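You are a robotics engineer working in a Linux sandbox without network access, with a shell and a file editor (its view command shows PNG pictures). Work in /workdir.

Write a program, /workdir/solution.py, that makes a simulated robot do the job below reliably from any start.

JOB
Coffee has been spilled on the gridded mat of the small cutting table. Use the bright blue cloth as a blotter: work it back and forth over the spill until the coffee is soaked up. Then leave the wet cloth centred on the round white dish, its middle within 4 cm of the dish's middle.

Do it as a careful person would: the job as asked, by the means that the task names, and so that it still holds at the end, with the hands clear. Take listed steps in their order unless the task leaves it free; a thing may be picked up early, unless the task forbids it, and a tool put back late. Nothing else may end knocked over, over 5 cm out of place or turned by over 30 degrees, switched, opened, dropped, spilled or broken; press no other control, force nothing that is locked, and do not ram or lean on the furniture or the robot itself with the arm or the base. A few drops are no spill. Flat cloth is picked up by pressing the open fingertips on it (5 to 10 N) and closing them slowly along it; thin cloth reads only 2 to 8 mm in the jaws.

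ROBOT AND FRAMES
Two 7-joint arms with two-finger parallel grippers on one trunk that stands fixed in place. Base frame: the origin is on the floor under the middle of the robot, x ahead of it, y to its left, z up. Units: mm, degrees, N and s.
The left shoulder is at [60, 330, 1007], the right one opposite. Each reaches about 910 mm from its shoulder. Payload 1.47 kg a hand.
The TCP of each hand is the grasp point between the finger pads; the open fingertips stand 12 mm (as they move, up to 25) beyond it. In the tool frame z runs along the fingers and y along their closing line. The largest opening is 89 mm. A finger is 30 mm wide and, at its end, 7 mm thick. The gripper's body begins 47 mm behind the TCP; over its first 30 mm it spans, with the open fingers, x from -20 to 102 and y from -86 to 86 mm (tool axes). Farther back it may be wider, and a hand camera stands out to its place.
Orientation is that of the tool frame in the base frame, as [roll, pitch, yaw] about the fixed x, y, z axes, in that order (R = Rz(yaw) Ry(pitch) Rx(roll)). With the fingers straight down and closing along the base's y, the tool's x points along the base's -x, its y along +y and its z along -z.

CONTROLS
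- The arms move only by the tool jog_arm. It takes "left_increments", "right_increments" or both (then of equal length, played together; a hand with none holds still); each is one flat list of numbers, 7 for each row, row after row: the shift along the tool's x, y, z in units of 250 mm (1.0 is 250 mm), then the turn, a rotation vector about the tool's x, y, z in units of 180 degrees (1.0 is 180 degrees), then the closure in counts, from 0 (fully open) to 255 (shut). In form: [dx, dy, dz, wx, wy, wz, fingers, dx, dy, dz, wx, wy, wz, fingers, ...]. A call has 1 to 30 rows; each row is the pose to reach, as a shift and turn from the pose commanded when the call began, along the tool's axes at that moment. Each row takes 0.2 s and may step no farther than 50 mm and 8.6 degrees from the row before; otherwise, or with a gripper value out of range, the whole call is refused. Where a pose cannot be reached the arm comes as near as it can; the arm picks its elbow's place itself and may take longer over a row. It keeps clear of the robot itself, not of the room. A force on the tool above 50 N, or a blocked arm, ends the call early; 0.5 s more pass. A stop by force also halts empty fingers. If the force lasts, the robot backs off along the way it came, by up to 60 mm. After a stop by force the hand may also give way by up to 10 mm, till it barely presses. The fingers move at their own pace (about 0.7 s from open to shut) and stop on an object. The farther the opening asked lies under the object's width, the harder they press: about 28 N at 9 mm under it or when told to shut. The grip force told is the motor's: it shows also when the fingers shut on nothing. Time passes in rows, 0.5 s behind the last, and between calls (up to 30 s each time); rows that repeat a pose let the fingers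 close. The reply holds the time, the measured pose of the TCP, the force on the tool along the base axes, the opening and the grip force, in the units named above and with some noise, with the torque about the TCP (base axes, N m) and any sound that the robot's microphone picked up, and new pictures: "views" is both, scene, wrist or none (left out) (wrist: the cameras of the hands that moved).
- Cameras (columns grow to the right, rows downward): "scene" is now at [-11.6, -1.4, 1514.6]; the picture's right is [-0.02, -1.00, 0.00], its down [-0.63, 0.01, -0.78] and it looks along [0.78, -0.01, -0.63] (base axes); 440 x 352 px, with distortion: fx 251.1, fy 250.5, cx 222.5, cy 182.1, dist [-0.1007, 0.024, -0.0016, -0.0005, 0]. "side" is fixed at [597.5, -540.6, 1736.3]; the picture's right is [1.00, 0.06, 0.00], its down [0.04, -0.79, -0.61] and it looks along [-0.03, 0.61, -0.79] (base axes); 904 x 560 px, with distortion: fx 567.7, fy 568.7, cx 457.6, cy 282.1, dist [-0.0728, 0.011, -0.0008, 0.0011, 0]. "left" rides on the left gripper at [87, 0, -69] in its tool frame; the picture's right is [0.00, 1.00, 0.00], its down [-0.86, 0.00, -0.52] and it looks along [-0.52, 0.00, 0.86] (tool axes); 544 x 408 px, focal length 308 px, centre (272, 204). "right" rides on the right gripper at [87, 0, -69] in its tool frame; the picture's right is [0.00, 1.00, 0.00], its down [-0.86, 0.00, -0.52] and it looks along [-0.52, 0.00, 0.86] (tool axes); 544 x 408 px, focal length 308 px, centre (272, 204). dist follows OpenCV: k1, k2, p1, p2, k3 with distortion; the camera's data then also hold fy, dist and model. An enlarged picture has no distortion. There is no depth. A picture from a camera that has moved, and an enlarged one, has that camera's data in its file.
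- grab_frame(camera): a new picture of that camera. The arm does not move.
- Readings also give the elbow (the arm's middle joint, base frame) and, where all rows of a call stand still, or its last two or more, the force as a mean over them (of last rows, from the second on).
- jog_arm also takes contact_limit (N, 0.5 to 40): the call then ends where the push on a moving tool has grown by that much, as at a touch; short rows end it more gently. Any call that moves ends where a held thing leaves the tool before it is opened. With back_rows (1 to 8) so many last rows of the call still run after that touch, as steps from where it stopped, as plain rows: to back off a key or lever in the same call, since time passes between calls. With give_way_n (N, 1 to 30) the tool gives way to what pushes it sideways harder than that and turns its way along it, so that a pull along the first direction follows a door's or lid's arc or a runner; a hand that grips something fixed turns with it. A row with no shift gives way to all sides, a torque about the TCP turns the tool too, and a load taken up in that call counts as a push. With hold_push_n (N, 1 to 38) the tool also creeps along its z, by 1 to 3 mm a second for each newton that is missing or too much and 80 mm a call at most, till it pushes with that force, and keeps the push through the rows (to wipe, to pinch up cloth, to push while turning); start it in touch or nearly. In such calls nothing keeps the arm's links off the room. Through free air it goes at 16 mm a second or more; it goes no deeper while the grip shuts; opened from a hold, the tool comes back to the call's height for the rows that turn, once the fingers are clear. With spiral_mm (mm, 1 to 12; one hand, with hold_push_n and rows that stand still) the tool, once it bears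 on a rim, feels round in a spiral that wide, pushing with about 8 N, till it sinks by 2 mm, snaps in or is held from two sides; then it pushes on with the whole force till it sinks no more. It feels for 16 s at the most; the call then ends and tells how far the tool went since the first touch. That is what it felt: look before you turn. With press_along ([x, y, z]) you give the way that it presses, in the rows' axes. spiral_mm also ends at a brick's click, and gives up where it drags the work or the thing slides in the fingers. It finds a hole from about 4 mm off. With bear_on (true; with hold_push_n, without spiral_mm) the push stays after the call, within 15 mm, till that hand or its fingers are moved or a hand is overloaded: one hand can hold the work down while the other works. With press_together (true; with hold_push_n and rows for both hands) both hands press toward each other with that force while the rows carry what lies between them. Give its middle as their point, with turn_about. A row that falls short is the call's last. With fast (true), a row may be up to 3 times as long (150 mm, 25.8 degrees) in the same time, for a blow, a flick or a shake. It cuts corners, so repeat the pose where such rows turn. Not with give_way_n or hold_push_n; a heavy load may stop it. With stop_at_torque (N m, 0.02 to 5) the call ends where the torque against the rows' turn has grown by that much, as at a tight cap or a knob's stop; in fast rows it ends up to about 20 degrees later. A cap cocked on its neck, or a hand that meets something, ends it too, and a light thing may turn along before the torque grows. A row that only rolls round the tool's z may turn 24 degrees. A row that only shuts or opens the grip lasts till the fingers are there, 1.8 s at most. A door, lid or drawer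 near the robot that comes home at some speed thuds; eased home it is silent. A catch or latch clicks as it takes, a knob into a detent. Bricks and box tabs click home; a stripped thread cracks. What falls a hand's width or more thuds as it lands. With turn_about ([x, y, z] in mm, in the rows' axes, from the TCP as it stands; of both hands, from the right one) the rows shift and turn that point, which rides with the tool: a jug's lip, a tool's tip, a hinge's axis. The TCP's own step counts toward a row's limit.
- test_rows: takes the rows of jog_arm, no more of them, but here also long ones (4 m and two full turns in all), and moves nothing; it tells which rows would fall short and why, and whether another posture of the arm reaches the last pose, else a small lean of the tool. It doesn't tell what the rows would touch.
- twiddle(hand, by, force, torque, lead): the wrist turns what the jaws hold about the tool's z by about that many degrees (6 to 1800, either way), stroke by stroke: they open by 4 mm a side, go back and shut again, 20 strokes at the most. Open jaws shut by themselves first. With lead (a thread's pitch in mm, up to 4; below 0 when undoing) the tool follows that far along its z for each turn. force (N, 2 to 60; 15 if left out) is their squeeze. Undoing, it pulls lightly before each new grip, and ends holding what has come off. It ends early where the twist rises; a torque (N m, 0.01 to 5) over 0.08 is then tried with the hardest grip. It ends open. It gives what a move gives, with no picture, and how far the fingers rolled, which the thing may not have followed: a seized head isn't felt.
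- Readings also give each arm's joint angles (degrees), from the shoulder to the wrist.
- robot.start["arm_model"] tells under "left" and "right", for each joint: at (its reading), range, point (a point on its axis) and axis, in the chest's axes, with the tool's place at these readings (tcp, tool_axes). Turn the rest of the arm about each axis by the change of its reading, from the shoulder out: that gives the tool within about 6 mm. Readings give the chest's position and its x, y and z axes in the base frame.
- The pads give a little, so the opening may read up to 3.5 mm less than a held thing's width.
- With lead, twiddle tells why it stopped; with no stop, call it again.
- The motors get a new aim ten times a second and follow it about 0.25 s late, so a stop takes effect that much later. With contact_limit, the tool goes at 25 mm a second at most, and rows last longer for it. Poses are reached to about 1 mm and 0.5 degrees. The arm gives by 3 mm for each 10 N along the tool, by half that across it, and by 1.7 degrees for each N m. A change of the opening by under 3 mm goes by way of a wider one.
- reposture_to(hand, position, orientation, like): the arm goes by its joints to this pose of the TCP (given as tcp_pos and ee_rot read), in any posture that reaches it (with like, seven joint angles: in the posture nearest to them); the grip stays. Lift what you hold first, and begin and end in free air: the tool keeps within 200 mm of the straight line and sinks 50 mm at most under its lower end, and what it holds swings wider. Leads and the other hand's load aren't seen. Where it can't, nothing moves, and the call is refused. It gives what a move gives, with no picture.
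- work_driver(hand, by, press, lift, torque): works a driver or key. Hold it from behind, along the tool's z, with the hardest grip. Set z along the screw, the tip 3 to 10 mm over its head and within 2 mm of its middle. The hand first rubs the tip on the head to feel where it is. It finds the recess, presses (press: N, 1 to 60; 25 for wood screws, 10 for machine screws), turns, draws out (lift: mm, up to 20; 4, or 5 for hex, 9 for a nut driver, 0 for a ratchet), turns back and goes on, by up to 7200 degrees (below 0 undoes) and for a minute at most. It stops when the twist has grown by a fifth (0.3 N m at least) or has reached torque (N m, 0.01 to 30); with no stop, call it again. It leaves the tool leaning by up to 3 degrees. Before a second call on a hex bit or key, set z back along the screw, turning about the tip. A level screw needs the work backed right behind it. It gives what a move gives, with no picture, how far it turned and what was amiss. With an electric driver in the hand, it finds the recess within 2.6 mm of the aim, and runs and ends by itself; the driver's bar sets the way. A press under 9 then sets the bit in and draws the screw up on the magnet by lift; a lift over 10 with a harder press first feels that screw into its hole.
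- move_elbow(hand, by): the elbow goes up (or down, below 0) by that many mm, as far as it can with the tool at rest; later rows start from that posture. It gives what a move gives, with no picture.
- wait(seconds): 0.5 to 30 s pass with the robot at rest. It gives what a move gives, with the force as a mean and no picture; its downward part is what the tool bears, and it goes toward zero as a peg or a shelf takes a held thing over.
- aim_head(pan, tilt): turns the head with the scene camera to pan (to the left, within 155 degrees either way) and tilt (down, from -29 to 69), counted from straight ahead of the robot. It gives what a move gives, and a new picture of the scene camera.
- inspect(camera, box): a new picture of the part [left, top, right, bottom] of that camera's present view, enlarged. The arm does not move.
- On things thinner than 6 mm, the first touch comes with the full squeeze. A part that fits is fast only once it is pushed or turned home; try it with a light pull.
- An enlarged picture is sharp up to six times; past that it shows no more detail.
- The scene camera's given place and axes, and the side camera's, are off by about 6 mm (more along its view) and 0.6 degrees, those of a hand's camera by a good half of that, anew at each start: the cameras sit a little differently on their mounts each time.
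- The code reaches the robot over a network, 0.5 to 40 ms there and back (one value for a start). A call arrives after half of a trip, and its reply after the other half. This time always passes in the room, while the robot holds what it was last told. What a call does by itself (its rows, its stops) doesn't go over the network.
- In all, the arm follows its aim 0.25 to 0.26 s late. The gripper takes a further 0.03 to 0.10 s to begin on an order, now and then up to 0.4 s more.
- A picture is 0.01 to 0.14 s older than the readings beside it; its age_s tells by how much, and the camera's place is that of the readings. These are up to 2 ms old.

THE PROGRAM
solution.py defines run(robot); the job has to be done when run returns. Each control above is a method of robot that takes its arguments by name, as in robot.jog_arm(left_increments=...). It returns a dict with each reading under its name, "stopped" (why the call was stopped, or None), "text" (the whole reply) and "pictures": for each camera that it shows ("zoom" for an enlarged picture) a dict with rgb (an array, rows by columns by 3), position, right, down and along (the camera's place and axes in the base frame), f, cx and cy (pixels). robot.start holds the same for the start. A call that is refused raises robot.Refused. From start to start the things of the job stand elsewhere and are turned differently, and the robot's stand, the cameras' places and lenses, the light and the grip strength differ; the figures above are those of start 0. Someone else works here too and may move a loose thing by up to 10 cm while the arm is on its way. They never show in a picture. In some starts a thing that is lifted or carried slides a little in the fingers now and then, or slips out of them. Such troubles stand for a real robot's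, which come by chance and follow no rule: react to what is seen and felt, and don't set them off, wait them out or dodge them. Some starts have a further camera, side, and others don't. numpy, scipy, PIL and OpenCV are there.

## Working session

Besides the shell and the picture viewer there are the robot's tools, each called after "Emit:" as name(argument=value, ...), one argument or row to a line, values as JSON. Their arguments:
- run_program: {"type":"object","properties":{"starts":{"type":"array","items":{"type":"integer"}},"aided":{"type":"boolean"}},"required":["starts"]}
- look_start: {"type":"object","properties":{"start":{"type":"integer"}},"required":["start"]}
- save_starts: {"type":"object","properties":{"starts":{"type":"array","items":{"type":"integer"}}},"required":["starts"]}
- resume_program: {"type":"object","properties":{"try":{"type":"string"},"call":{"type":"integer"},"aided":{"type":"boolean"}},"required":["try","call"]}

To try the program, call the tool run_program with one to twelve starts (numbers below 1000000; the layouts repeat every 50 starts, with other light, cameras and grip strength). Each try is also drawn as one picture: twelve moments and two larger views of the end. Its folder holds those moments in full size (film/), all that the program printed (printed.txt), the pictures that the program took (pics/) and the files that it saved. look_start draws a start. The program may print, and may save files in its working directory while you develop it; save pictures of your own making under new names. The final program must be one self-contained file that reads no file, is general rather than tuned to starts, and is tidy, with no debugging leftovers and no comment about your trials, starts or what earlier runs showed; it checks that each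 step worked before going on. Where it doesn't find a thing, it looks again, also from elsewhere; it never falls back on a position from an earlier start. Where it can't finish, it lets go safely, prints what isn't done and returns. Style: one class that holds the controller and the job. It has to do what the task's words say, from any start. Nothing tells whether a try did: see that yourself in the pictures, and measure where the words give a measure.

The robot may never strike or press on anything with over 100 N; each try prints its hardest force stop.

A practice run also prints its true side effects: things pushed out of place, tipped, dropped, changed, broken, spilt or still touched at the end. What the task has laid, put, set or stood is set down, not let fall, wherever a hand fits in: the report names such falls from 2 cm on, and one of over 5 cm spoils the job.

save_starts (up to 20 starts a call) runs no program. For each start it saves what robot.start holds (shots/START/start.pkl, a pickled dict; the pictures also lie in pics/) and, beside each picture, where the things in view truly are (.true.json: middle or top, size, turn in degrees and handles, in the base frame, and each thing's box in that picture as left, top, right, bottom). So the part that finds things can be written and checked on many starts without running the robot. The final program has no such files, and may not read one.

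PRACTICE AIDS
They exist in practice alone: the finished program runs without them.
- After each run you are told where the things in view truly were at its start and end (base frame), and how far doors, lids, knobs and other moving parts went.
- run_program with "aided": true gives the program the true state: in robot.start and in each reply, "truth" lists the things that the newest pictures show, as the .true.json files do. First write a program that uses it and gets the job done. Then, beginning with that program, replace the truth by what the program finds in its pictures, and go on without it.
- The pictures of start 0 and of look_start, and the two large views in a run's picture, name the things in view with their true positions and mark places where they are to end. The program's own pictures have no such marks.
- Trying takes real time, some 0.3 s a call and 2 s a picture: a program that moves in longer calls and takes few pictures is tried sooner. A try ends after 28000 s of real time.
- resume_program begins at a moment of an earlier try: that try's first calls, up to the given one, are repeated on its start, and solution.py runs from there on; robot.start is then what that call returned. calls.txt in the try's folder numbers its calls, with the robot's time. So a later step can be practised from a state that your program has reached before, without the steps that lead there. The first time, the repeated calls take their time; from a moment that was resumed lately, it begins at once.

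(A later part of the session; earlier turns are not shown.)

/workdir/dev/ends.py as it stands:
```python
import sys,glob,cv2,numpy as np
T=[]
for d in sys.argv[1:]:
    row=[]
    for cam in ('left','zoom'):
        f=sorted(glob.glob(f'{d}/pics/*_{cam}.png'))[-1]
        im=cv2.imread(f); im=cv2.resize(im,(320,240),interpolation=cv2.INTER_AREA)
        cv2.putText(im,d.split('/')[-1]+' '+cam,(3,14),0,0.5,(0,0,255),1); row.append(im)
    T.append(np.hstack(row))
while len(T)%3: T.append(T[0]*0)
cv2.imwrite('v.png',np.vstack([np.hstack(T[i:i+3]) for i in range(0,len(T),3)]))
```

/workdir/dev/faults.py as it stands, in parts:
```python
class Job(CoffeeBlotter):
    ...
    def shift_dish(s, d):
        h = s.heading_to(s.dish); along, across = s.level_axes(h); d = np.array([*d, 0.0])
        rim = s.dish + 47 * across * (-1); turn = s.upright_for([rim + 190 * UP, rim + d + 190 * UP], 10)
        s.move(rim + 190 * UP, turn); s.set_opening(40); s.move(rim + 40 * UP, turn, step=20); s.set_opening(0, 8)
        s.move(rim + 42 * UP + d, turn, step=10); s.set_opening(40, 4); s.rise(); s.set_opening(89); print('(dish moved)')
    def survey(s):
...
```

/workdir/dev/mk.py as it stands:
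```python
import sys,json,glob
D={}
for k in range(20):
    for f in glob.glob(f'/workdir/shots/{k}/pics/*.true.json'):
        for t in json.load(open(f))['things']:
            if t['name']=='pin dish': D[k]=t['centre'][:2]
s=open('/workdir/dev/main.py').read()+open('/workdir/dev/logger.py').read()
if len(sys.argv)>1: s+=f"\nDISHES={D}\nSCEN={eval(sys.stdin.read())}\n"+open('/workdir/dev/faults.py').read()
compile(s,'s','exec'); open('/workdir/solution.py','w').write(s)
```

View /workdir/v.png

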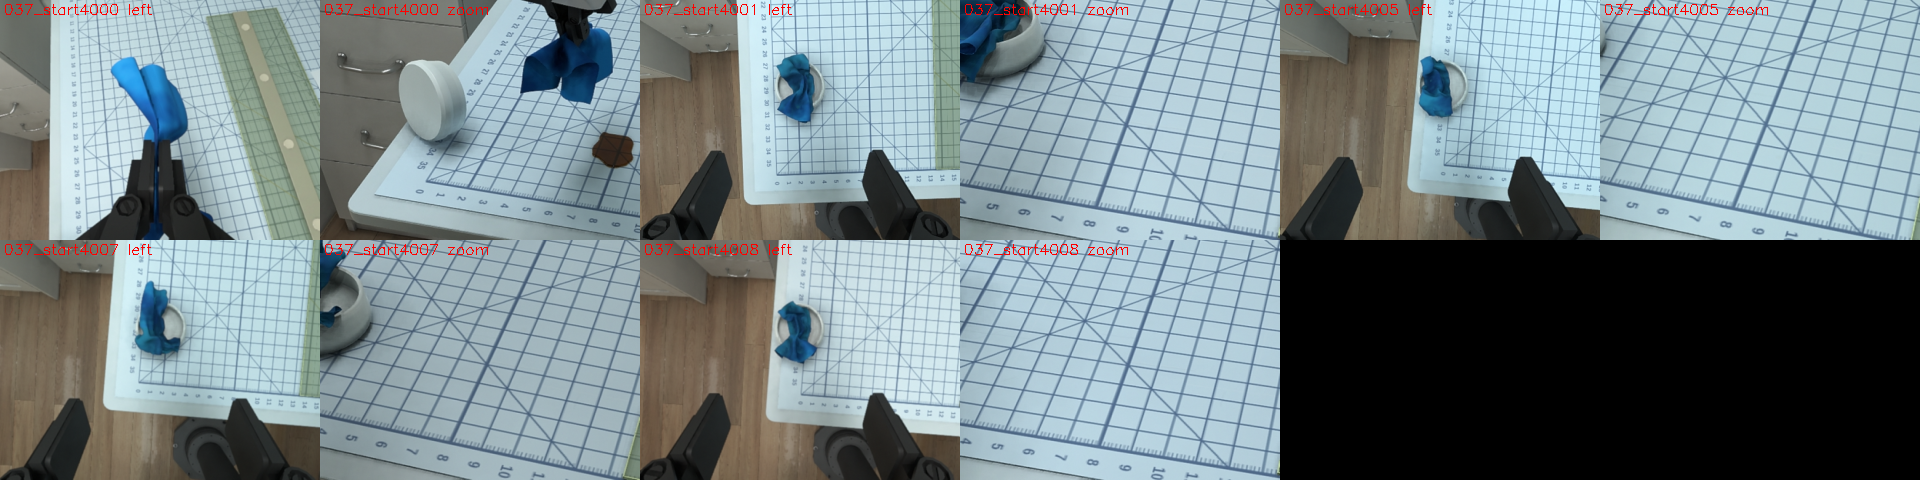

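```bash
cd /workdir; head -24 runs/037_start4000/log.txt | cut -c1-190; tail -12 runs/037_start4000/log.txt | cut -c1-190; grep set_on_dish runs/037_start4008/log.txt | cut -c1-120; ls runs/037_start4000/pics/*.png | head -16
```

```text
>>> scenario 0 {'movedish': (-70, -30)}
1 [2] reposture<take_posture<survey<survey p=[352, 172, 1205] lean=-0 Fz=-0.2 Fxy=1 FR=1 w=88.6 gf=0.1 blue=[875, 210, 903] pin =[674, 324, 919]  
   right [380.1, -329.9, 1199.7] [1.6, -24.4, -1.1, 101.7, -0.5, 102.6, -144.6] [-12.7, -334.1, 1294.6]
2 [6] reposture<take_posture<survey<survey p=[570, 200, 1220] lean=45 Fz=0.0 Fxy=1 FR=1 w=88.6 gf=0.1 blue=[875, 210, 903] pin =[674, 324, 919]  
   right [380.0, -330.2, 1199.7] [1.7, -24.4, -1.1, 101.7, -0.6, 102.7, -144.7] [-12.7, -334.1, 1294.6]
3 [7] move<survey<survey p=[570, 200, 1220] lean=45 Fz=-1.1 Fxy=1 FR=1 w=88.6 gf=0.1 blue=[875, 210, 903] pin =[674, 324, 919]  
4 [8] move<survey<survey p=[679, 148, 1200] lean=32 Fz=0.3 Fxy=1 FR=1 w=88.6 gf=0.1 blue=[875, 210, 903] pin =[674, 324, 919]  
5 [10] aim_head_at_spill<survey<survey p=[679, 149, 1200] lean=32 Fz=-0.1 Fxy=0 FR=1 w=88.6 gf=0.1 blue=[875, 210, 903] pin =[674, 324, 919]  
6 inspect zoom<aim_head_at_spill<survey<survey blue=[875, 210, 903] pin =[674, 324, 919]
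>>> Spill at [652. 154. 901.], dish at [677. 330. 901.].
7 [14] move<shift_dish<survey p=[675, 284, 1091] lean=10 Fz=-0.4 Fxy=0 FR=1 w=88.6 gf=0.0 blue=[875, 210, 903] pin =[674, 324, 919]  
8 [15] set_opening<shift_dish<survey p=[675, 284, 1091] lean=10 Fz=-0.5 Fxy=0 FR=1 w=40.1 gf=0.0 blue=[875, 210, 903] pin =[674, 324, 919]  
9 [18] move<shift_dish<survey p=[679, 283, 941] lean=10 Fz=-1.7 Fxy=1 FR=1 w=40.1 gf=0.0 blue=[875, 210, 903] pin =[623, 339, 952]  
10 [23] set_opening<shift_dish<survey p=[680, 283, 941] lean=10 Fz=0.9 Fxy=1 FR=1 w=0.1 gf=20.6 blue=[875, 210, 903] pin =[645, 372, 952]  
11 [26] move<shift_dish<survey p=[606, 253, 944] lean=10 Fz=0.2 Fxy=1 FR=0 w=0.1 gf=20.6 blue=[875, 210, 903] pin =[645, 372, 952]  
12 [28] set_opening<shift_dish<survey p=[606, 253, 944] lean=10 Fz=0.2 Fxy=1 FR=1 w=40.0 gf=0.0 blue=[875, 210, 903] pin =[645, 372, 952]  
13 [30] move<rise<shift_dish<survey p=[606, 254, 1092] lean=10 Fz=0.4 Fxy=1 FR=2 w=40.0 gf=0.0 blue=[875, 210, 903] pin =[645, 372, 952]  
14 [32] set_opening<shift_dish<survey p=[606, 254, 1092] lean=10 Fz=0.8 Fxy=0 FR=1 w=88.8 gf=0.0 blue=[875, 210, 903] pin =[645, 372, 952]  
>>> (dish moved)
15 [34] move<look_down<search_cloth<search_cloth<pick_up_cloth p=[767, 232, 1181] lean=32 Fz=-0.2 Fxy=1 FR=1 w=88.8 gf=0.1 blue=[875, 210, 903] pin =[645, 372, 952]  
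16 [37] move<pick_up_cloth p=[836, 221, 1027] lean=32 Fz=0.5 Fxy=1 FR=1 w=88.8 gf=0.1 blue=[875, 210, 903] pin =[645, 372, 952]  
17 [38] move<pick_up_cloth p=[867, 215, 983] lean=32 Fz=-1.0 Fxy=1 FR=1 w=88.8 gf=0.1 blue=[875, 210, 903] pin =[645, 372, 952]  
18 [41] feel_to<pick_up_cloth p=[880, 213, 939] lean=32 Fz=0.8 Fxy=0 FR=1 w=88.8 gf=0.0 blue=[875, 210, 903] pin =[645, 372, 952]  
19 [43] feel_to<pick_up_cloth p=[878, 213, 921] lean=32 Fz=0.1 Fxy=0 FR=1 w=88.8 gf=0.1 blue=[875, 210, 903] pin =[645, 372, 952] STOP stopped in row 8 (left hand): the force on the tool cha
227 [492] move<look_down<search_dish<sight_dish<hold_aside p=[685, -19, 1181] lean=30 Fz=-0.1 Fxy=0 FR=1 w=2.3 gf=24.5 blue=[695, -27, 1141] pin =[645, 372, 952]  
228 [496] move<look_down<search_dish<sight_dish<hold_aside p=[493, 333, 1184] lean=30 Fz=-0.5 Fxy=1 FR=0 w=2.3 gf=24.7 blue=[505, 331, 1144] pin =[645, 372, 952]  
229 [500] move<look_down<search_dish<sight_dish<hold_aside p=[511, -8, 1180] lean=30 Fz=0.1 Fxy=0 FR=1 w=2.3 gf=25.1 blue=[520, -16, 1140] pin =[645, 372, 952]  
230 [504] move<look_down<search_dish<sight_dish<hold_aside p=[768, 196, 1183] lean=48 Fz=0.9 Fxy=1 FR=2 w=2.3 gf=25.2 blue=[790, 190, 1147] pin =[645, 372, 952]  
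>>> Stopped: the dish is not to be seen
231 [507] move<lay_on_mat<let_go p=[702, 146, 1092] lean=15 Fz=-0.8 Fxy=0 FR=1 w=2.3 gf=25.0 blue=[703, 144, 1050] pin =[645, 372, 952]  
232 [509] move<lay_on_mat<let_go p=[700, 147, 1031] lean=15 Fz=-0.9 Fxy=1 FR=1 w=2.3 gf=25.3 blue=[702, 145, 989] pin =[645, 372, 952]  
233 [512] move<lay_on_mat<let_go p=[601, 161, 941] lean=15 Fz=0.8 Fxy=1 FR=1 w=2.3 gf=24.3 blue=[614, 156, 913] pin =[645, 372, 952]  
234 [514] set_opening<release<lay_on_mat<let_go p=[601, 161, 941] lean=15 Fz=0.4 Fxy=1 FR=0 w=44.2 gf=0.1 blue=[612, 153, 910] pin =[645, 372, 952]  
235 [516] move<rise<release<lay_on_mat<let_go p=[603, 160, 1091] lean=15 Fz=0.4 Fxy=1 FR=0 w=44.2 gf=0.1 blue=[612, 153, 910] pin =[645, 372, 952]  
>>> Not done: the coffee is not all soaked up.
>>> Not done: the cloth is not centred on the dish.
>>> scenario 8 {'drop': [('move<set_on_dish', 1, 0.3)]}
46 [96] move<hover<sight_dish<set_on_dish<set_on_dish p=[726, 234, 1093] lean=15 Fz=-0.3 Fxy=0 FR=0 w=2.6 gf=27.5 blue=[
47 inspect zoom<dish_by_head<set_on_dish<set_on_dish blue=[719, 236, 1050] pin =[686, 360, 919]
48 [99] move<set_on_dish<set_on_dish p=[688, 362, 1093] lean=10 Fz=-0.1 Fxy=1 FR=1 w=2.6 gf=27.9 blue=[677, 364, 1051] p
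49 inspect zoom<dish_by_head<expect_dish<set_on_dish<set_on_dish blue=[677, 364, 1051] pin =[686, 360, 919]
50 [102] move<set_on_dish<set_on_dish p=[686, 361, 988] lean=10 Fz=0.8 Fxy=0 FR=1 w=2.6 gf=27.6 blue=[676, 362, 950] pin
51 inspect zoom<dish_by_head<expect_dish<set_on_dish<set_on_dish blue=[676, 362, 950] pin =[686, 360, 919]
52 [104] feel_to<set_on_dish<set_on_dish p=[688, 362, 951] lean=10 Fz=0.6 Fxy=1 FR=1 w=2.6 gf=27.7 blue=[678, 363, 932] 
53 inspect zoom<dish_by_head<expect_dish<set_on_dish<set_on_dish blue=[678, 363, 932] pin =[686, 360, 919]
54 [107] set_opening<release<set_on_dish<set_on_dish p=[688, 363, 950] lean=10 Fz=0.0 Fxy=1 FR=1 w=35.9 gf=0.2 blue=[676
55 [110] move<rise<release<set_on_dish<set_on_dish p=[688, 362, 1093] lean=10 Fz=-0.3 Fxy=1 FR=0 w=35.9 gf=0.0 blue=[676
runs/037_start4000/pics/000_left.png
runs/037_start4000/pics/000_right.png
runs/037_start4000/pics/000_scene.png
runs/037_start4000/pics/000_side.png
runs/037_start4000/pics/004_left.png
runs/037_start4000/pics/005_left.png
runs/037_start4000/pics/006_scene.png
runs/037_start4000/pics/007_zoom.png
runs/037_start4000/pics/019_left.png
runs/037_start4000/pics/022_left.png
runs/037_start4000/pics/026_left.png
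runs/037_start4000/pics/032_zoom.png
runs/037_start4000/pics/033_left.png
runs/037_start4000/pics/034_zoom.png
runs/037_start4000/pics/035_left.png
runs/037_start4000/pics/036_zoom.png
```

```bash
cd /workdir; sed -i 's/s.move(rim + 40 \* UP, turn, step=20)/s.move(rim + 47 * UP, turn, step=12)/; s/s.move(rim + 42 \* UP + d/s.move(rim + 48 * UP + d/' dev/faults.py; python3 dev/mk.py f <<'E'
{0:{'movedish':(-70,-30)}, 11:{'movedish':(60,-40)}, 8:{'drop':[('move<set_on_dish<set_on_dish',1,0.3)]}, 16:{'drop':[('move<set_on_dish<set_on_dish',1,0.7)]}}
E
```

```text
(no output)
```

Emit:
run_program(
  starts=[4050,4061,4058,4066],
  aided=true,
)

```text
start 4050: the program ran to its end; ended at 145 s after 66 calls; force stops 0; side effects: pin dish was pushed out of place; picture: runs/038_start4050/film.png
truly, at the start (base frame, mm): blue batik piece middle [875.0, 210.0, 903.0]; pin dish middle [674.0, 324.0, 919.0], turned -131.0 degrees
truly, at the end (base frame, mm): blue batik piece middle [616.0, 245.0, 933.0]; pin dish middle [622.0, 245.0, 919.0], turned -119.0 degrees
scenario 0 {'movedish': (-70, -30)}
(dish moved)
After round 1 of wiping, 3398 mm2 of the mat are wet.
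After round 2 of wiping, 0 mm2 of the mat are wet.
The cloth's middle lies 8 mm from the dish's.
Done: the coffee is soaked up and the cloth lies centred on the dish.

start 4061: the program ran to its end; ended at 141 s after 66 calls; force stops 0; side effects: pin dish was pushed out of place; picture: runs/038_start4061/film.png
truly, at the start (base frame, mm): blue batik piece middle [875.0, 210.0, 903.0]; pin dish middle [672.0, 338.0, 919.0], turned 74.0 degrees
truly, at the end (base frame, mm): blue batik piece middle [744.0, 298.0, 931.0]; pin dish middle [744.0, 299.0, 919.0], turned 59.0 degrees
scenario 11 {'movedish': (60, -40)}
(dish moved)
After round 1 of wiping, 1682 mm2 of the mat are wet.
After round 2 of wiping, 0 mm2 of the mat are wet.
The cloth's middle lies 5 mm from the dish's.
Done: the coffee is soaked up and the cloth lies centred on the dish.

start 4058: the program ran to its end; ended at 157 s after 75 calls; force stops 0; side effects: none; picture: runs/038_start4058/film.png
truly, at the start (base frame, mm): blue batik piece middle [875.0, 210.0, 903.0]; pin dish middle [686.0, 360.0, 919.0], turned -34.0 degrees
truly, at the end (base frame, mm): blue batik piece middle [680.0, 368.0, 932.0]; pin dish middle [688.0, 361.0, 919.0], turned -34.0 degrees
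scenario 8 {'drop': [('move<set_on_dish<set_on_dish', 1, 0.3)]}
After round 1 of wiping, 2943 mm2 of the mat are wet.
After round 2 of wiping, 0 mm2 of the mat are wet.
(dropped)
Trying again: the cloth has slipped out of the fingers
After round 2 of wiping, 0 mm2 of the mat are wet.
The cloth's middle lies 11 mm from the dish's.
Done: the coffee is soaked up and the cloth lies centred on the dish.

start 4066: the program ran to its end; ended at 187 s after 89 calls; force stops 0; side effects: none; picture: runs/038_start4066/film.png
truly, at the start (base frame, mm): blue batik piece middle [825.0, 260.0, 903.0]; pin dish middle [633.0, 349.0, 919.0], turned 59.0 degrees; small purple piece middle [695.0, -259.0, 913.0]
truly, at the end (base frame, mm): blue batik piece middle [643.0, 347.0, 935.0]; pin dish middle [632.0, 350.0, 919.0], turned 59.0 degrees; large purple piece middle [695.0, -406.0, 927.0]; small purple piece middle [695.0, -259.0, 913.0]; tape dispenser middle [485.0, -668.0, 939.0], turned 177.0 degrees
scenario 16 {'drop': [('move<set_on_dish<set_on_dish', 1, 0.7)]}
After round 1 of wiping, 2882 mm2 of the mat are wet.
After round 2 of wiping, 184 mm2 of the mat are wet.
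After round 3 of wiping, 0 mm2 of the mat are wet.
(dropped)
Trying again: the cloth has slipped out of the fingers
After round 3 of wiping, 0 mm2 of the mat are wet.
The cloth's middle lies 11 mm from the dish's.
Done: the coffee is soaked up and the cloth lies centred on the dish.
```

```bash
cd /workdir; cp dev/final.py solution.py; md5sum solution.py; python3 dev/ends.py runs/038_*
```

```text
6572d4153ea352e5bc3b6727fef0166b  solution.py
```

View /workdir/v.png

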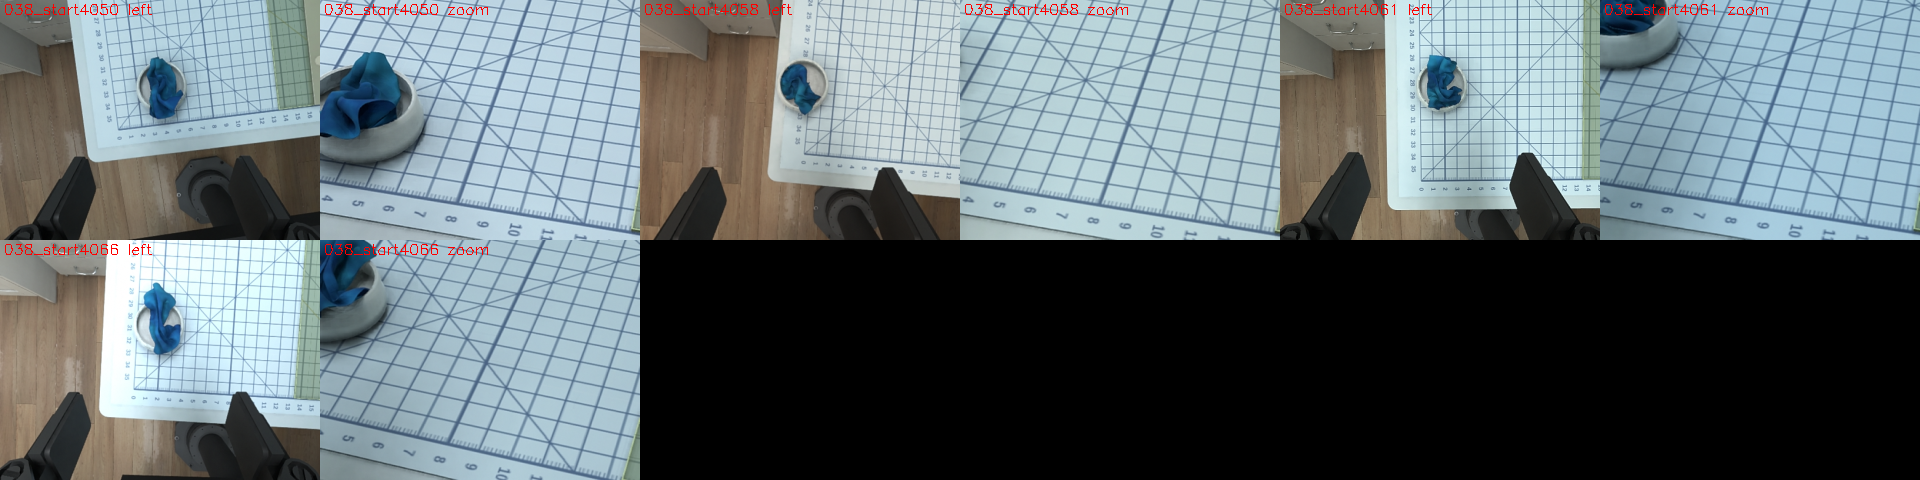

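Emit:
run_program(
  starts=[70127,81245,92320,103425,214533,325640,436746,547814,658923,769049],
)

```text
start 70127: the program ran to its end; ended at 112 s after 57 calls; force stops 0; side effects: none; picture: runs/039_start70127/film.png
truly, at the start (base frame, mm): blue batik piece middle [825.0, 210.0, 903.0]; pin dish middle [484.0, 222.0, 919.0], turned -4.0 degrees
truly, at the end (base frame, mm): blue batik piece middle [482.0, 227.0, 933.0]; pin dish middle [484.0, 222.0, 919.0], turned -4.0 degrees; small purple piece middle [695.0, -310.0, 913.0]; large purple piece middle [694.0, -457.0, 927.0]
Spill at [598. 151. 902.], dish at [483. 223. 902.].
After round 1 of wiping, 1477 mm2 of the mat are wet.
After round 2 of wiping, 0 mm2 of the mat are wet.
The cloth's middle lies 4 mm from the dish's.
Done: the coffee is soaked up and the cloth lies centred on the dish.

start 81245: the program ran to its end; ended at 117 s after 57 calls; force stops 0; side effects: none; picture: runs/039_start81245/film.png
truly, at the start (base frame, mm): blue batik piece middle [825.0, 160.0, 903.0]; pin dish middle [503.0, 292.0, 919.0], turned 164.0 degrees
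truly, at the end (base frame, mm): blue batik piece middle [503.0, 296.0, 932.0]; pin dish middle [503.0, 292.0, 919.0], turned 164.0 degrees; small purple piece middle [695.0, -360.0, 913.0]
Spill at [603. 103. 904.], dish at [507. 295. 904.].
After round 1 of wiping, 464 mm2 of the mat are wet.
After round 2 of wiping, 0 mm2 of the mat are wet.
The cloth's middle lies 6 mm from the dish's.
Done: the coffee is soaked up and the cloth lies centred on the dish.

start 92320: the program ran to its end; ended at 115 s after 59 calls; force stops 0; side effects: none; picture: runs/039_start92320/film.png
truly, at the start (base frame, mm): blue batik piece middle [825.0, 210.0, 903.0]; pin dish middle [503.0, 298.0, 919.0], turned 76.0 degrees
truly, at the end (base frame, mm): blue batik piece middle [500.0, 295.0, 935.0]; pin dish middle [503.0, 298.0, 919.0], turned 76.0 degrees; small purple piece middle [695.0, -310.0, 913.0]; large purple piece middle [694.0, -457.0, 927.0]
Spill at [599. 151. 903.], dish at [504. 300. 903.].
After round 1 of wiping, 1721 mm2 of the mat are wet.
After round 2 of wiping, 0 mm2 of the mat are wet.
The cloth's middle lies 4 mm from the dish's.
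Done: the coffee is soaked up and the cloth lies centred on the dish.

start 103425: the program ran to its end; ended at 110 s after 58 calls; force stops 0; side effects: none; picture: runs/039_start103425/film.png
truly, at the start (base frame, mm): blue batik piece middle [875.0, 210.0, 903.0]; pin dish middle [543.0, 288.0, 919.0], turned 124.0 degrees
truly, at the end (base frame, mm): blue batik piece middle [532.0, 290.0, 933.0]; pin dish middle [543.0, 288.0, 919.0], turned 124.0 degrees
Spill at [647. 153. 901.], dish at [540. 291. 901.].
After round 1 of wiping, 2311 mm2 of the mat are wet.
After round 2 of wiping, 0 mm2 of the mat are wet.
The cloth's middle lies 17 mm from the dish's.
Done: the coffee is soaked up and the cloth lies centred on the dish.

start 214533: the program ran to its end; ended at 120 s after 59 calls; force stops 0; side effects: none; picture: runs/039_start214533/film.png
truly, at the start (base frame, mm): blue batik piece middle [875.0, 210.0, 903.0]; pin dish middle [556.0, 285.0, 919.0], turned 110.0 degrees
truly, at the end (base frame, mm): blue batik piece middle [554.0, 281.0, 930.0]; pin dish middle [556.0, 285.0, 919.0], turned 110.0 degrees
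Spill at [653. 151. 903.], dish at [559. 284. 903.].
After round 1 of wiping, 1378 mm2 of the mat are wet.
After round 2 of wiping, 0 mm2 of the mat are wet.
The cloth's middle lies 5 mm from the dish's.
Done: the coffee is soaked up and the cloth lies centred on the dish.

start 325640: the program ran to its end; ended at 116 s after 58 calls; force stops 0; side effects: none; picture: runs/039_start325640/film.png
truly, at the start (base frame, mm): blue batik piece middle [925.0, 210.0, 903.0]; pin dish middle [779.0, 318.0, 919.0], turned 20.0 degrees
truly, at the end (base frame, mm): blue batik piece middle [786.0, 314.0, 932.0]; pin dish middle [779.0, 318.0, 919.0], turned 20.0 degrees
Spill at [700. 147. 899.], dish at [778. 312. 899.].
After round 1 of wiping, 3315 mm2 of the mat are wet.
After round 2 of wiping, 0 mm2 of the mat are wet.
The cloth's middle lies 11 mm from the dish's.
Done: the coffee is soaked up and the cloth lies centred on the dish.

start 436746: the program ran to its end; ended at 119 s after 58 calls; force stops 0; side effects: none; picture: runs/039_start436746/film.png
truly, at the start (base frame, mm): blue batik piece middle [925.0, 160.0, 903.0]; pin dish middle [718.0, 313.0, 919.0], turned -147.0 degrees
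truly, at the end (base frame, mm): blue batik piece middle [716.0, 318.0, 928.0]; pin dish middle [718.0, 313.0, 919.0], turned -147.0 degrees
Spill at [702.  99. 906.], dish at [720. 313. 906.].
After round 1 of wiping, 1398 mm2 of the mat are wet.
After round 2 of wiping, 0 mm2 of the mat are wet.
The cloth's middle lies 9 mm from the dish's.
Done: the coffee is soaked up and the cloth lies centred on the dish.

start 547814: the program ran to its end; ended at 113 s after 56 calls; force stops 0; side effects: none; picture: runs/039_start547814/film.png
truly, at the start (base frame, mm): blue batik piece middle [925.0, 260.0, 903.0]; pin dish middle [628.0, 403.0, 919.0], turned 172.0 degrees
truly, at the end (base frame, mm): blue batik piece middle [630.0, 407.0, 934.0]; pin dish middle [628.0, 403.0, 919.0], turned 172.0 degrees
Spill at [703. 200. 905.], dish at [631. 406. 905.].
After round 1 of wiping, 260 mm2 of the mat are wet.
After round 2 of wiping, 0 mm2 of the mat are wet.
The cloth's middle lies 8 mm from the dish's.
Done: the coffee is soaked up and the cloth lies centred on the dish.

start 658923: the program ran to its end; ended at 118 s after 58 calls; force stops 0; side effects: none; picture: runs/039_start658923/film.png
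truly, at the start (base frame, mm): blue batik piece middle [925.0, 210.0, 903.0]; pin dish middle [663.0, 379.0, 919.0], turned 3.0 degrees
truly, at the end (base frame, mm): blue batik piece middle [665.0, 391.0, 931.0]; pin dish middle [663.0, 379.0, 919.0], turned 3.0 degrees
Spill at [698. 152. 902.], dish at [663. 384. 902.].
After round 1 of wiping, 2073 mm2 of the mat are wet.
After round 2 of wiping, 0 mm2 of the mat are wet.
The cloth's middle lies 14 mm from the dish's.
Done: the coffee is soaked up and the cloth lies centred on the dish.

start 769049: the program ran to its end; ended at 109 s after 58 calls; force stops 0; side effects: none; picture: runs/039_start769049/film.png
truly, at the start (base frame, mm): blue batik piece middle [925.0, 210.0, 903.0]; pin dish middle [591.0, 278.0, 919.0], turned -178.0 degrees
truly, at the end (base frame, mm): blue batik piece middle [591.0, 284.0, 934.0]; pin dish middle [591.0, 278.0, 919.0], turned -178.0 degrees
Spill at [701. 147. 904.], dish at [593. 277. 904.].
After round 1 of wiping, 1712 mm2 of the mat are wet.
After round 2 of wiping, 0 mm2 of the mat are wet.
The cloth's middle lies 9 mm from the dish's.
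Done: the coffee is soaked up and the cloth lies centred on the dish.
```

```bash
cd /workdir; md5sum solution.py dev/final.py runs/039_start769049/solution.py; python3 dev/ends.py runs/039_*
```

```text
6572d4153ea352e5bc3b6727fef0166b  solution.py
6572d4153ea352e5bc3b6727fef0166b  dev/final.py
6572d4153ea352e5bc3b6727fef0166b  runs/039_start769049/solution.py
```

View /workdir/v.png

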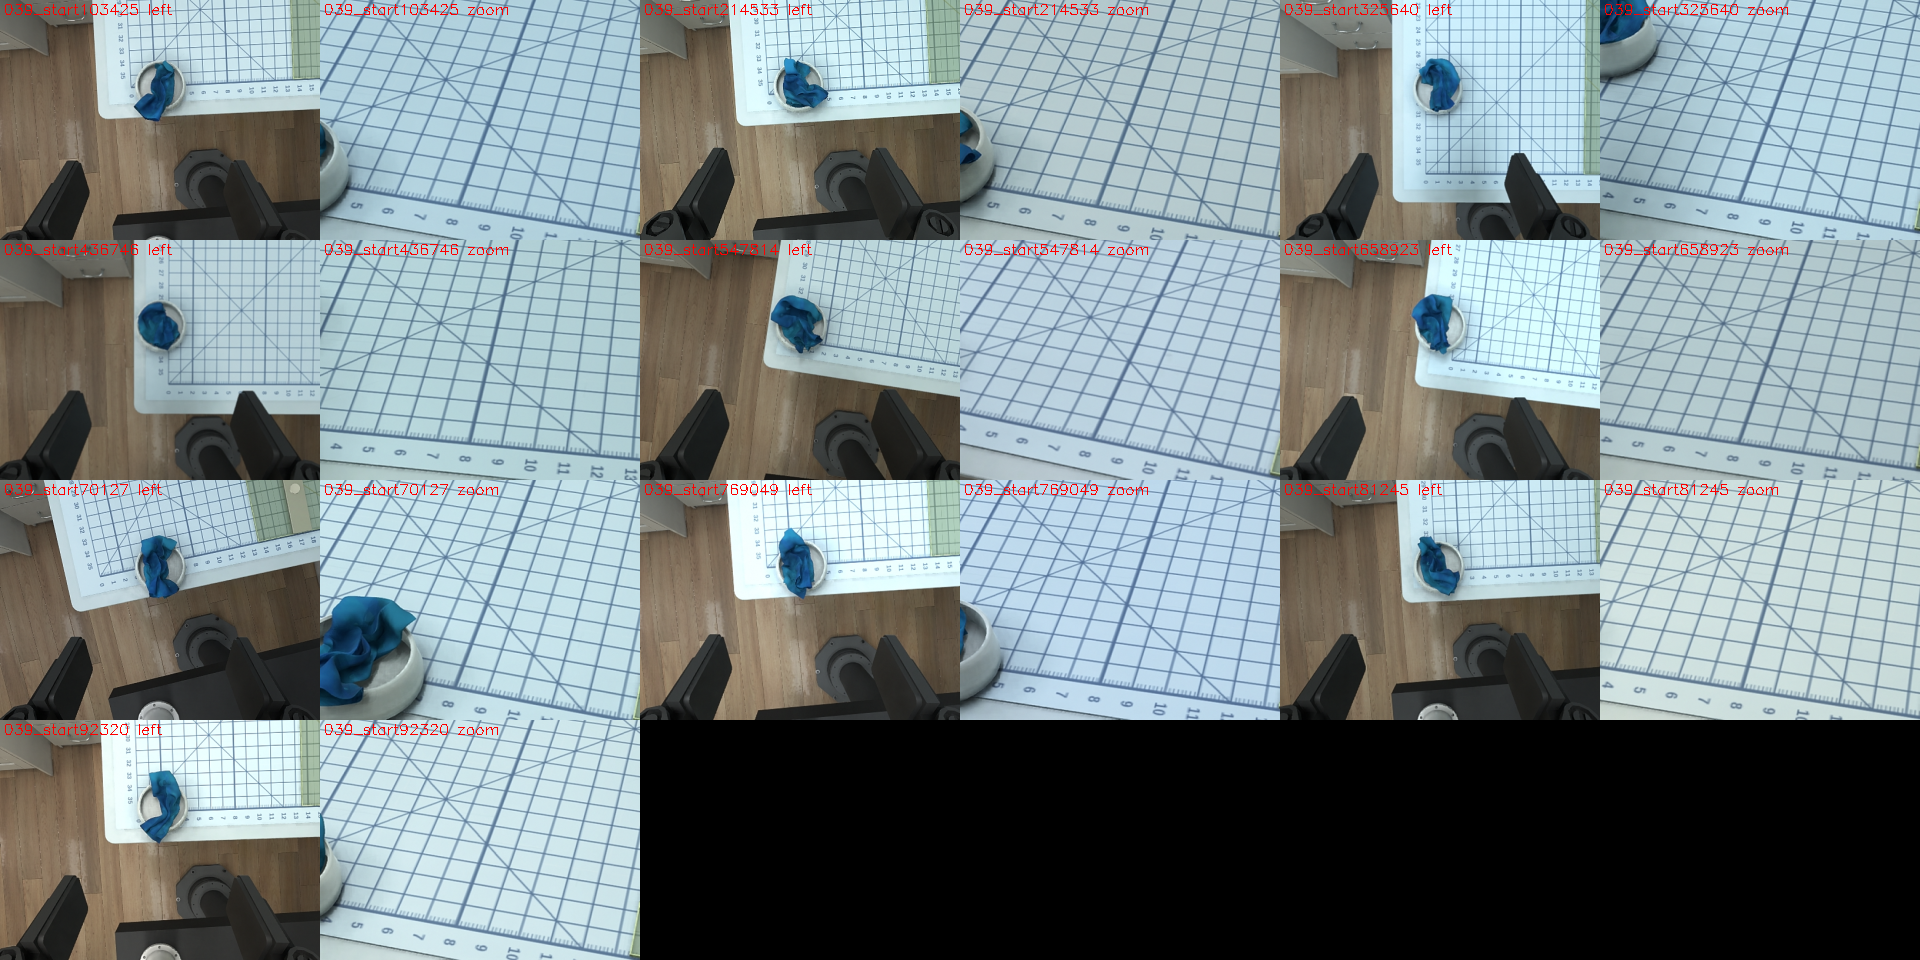

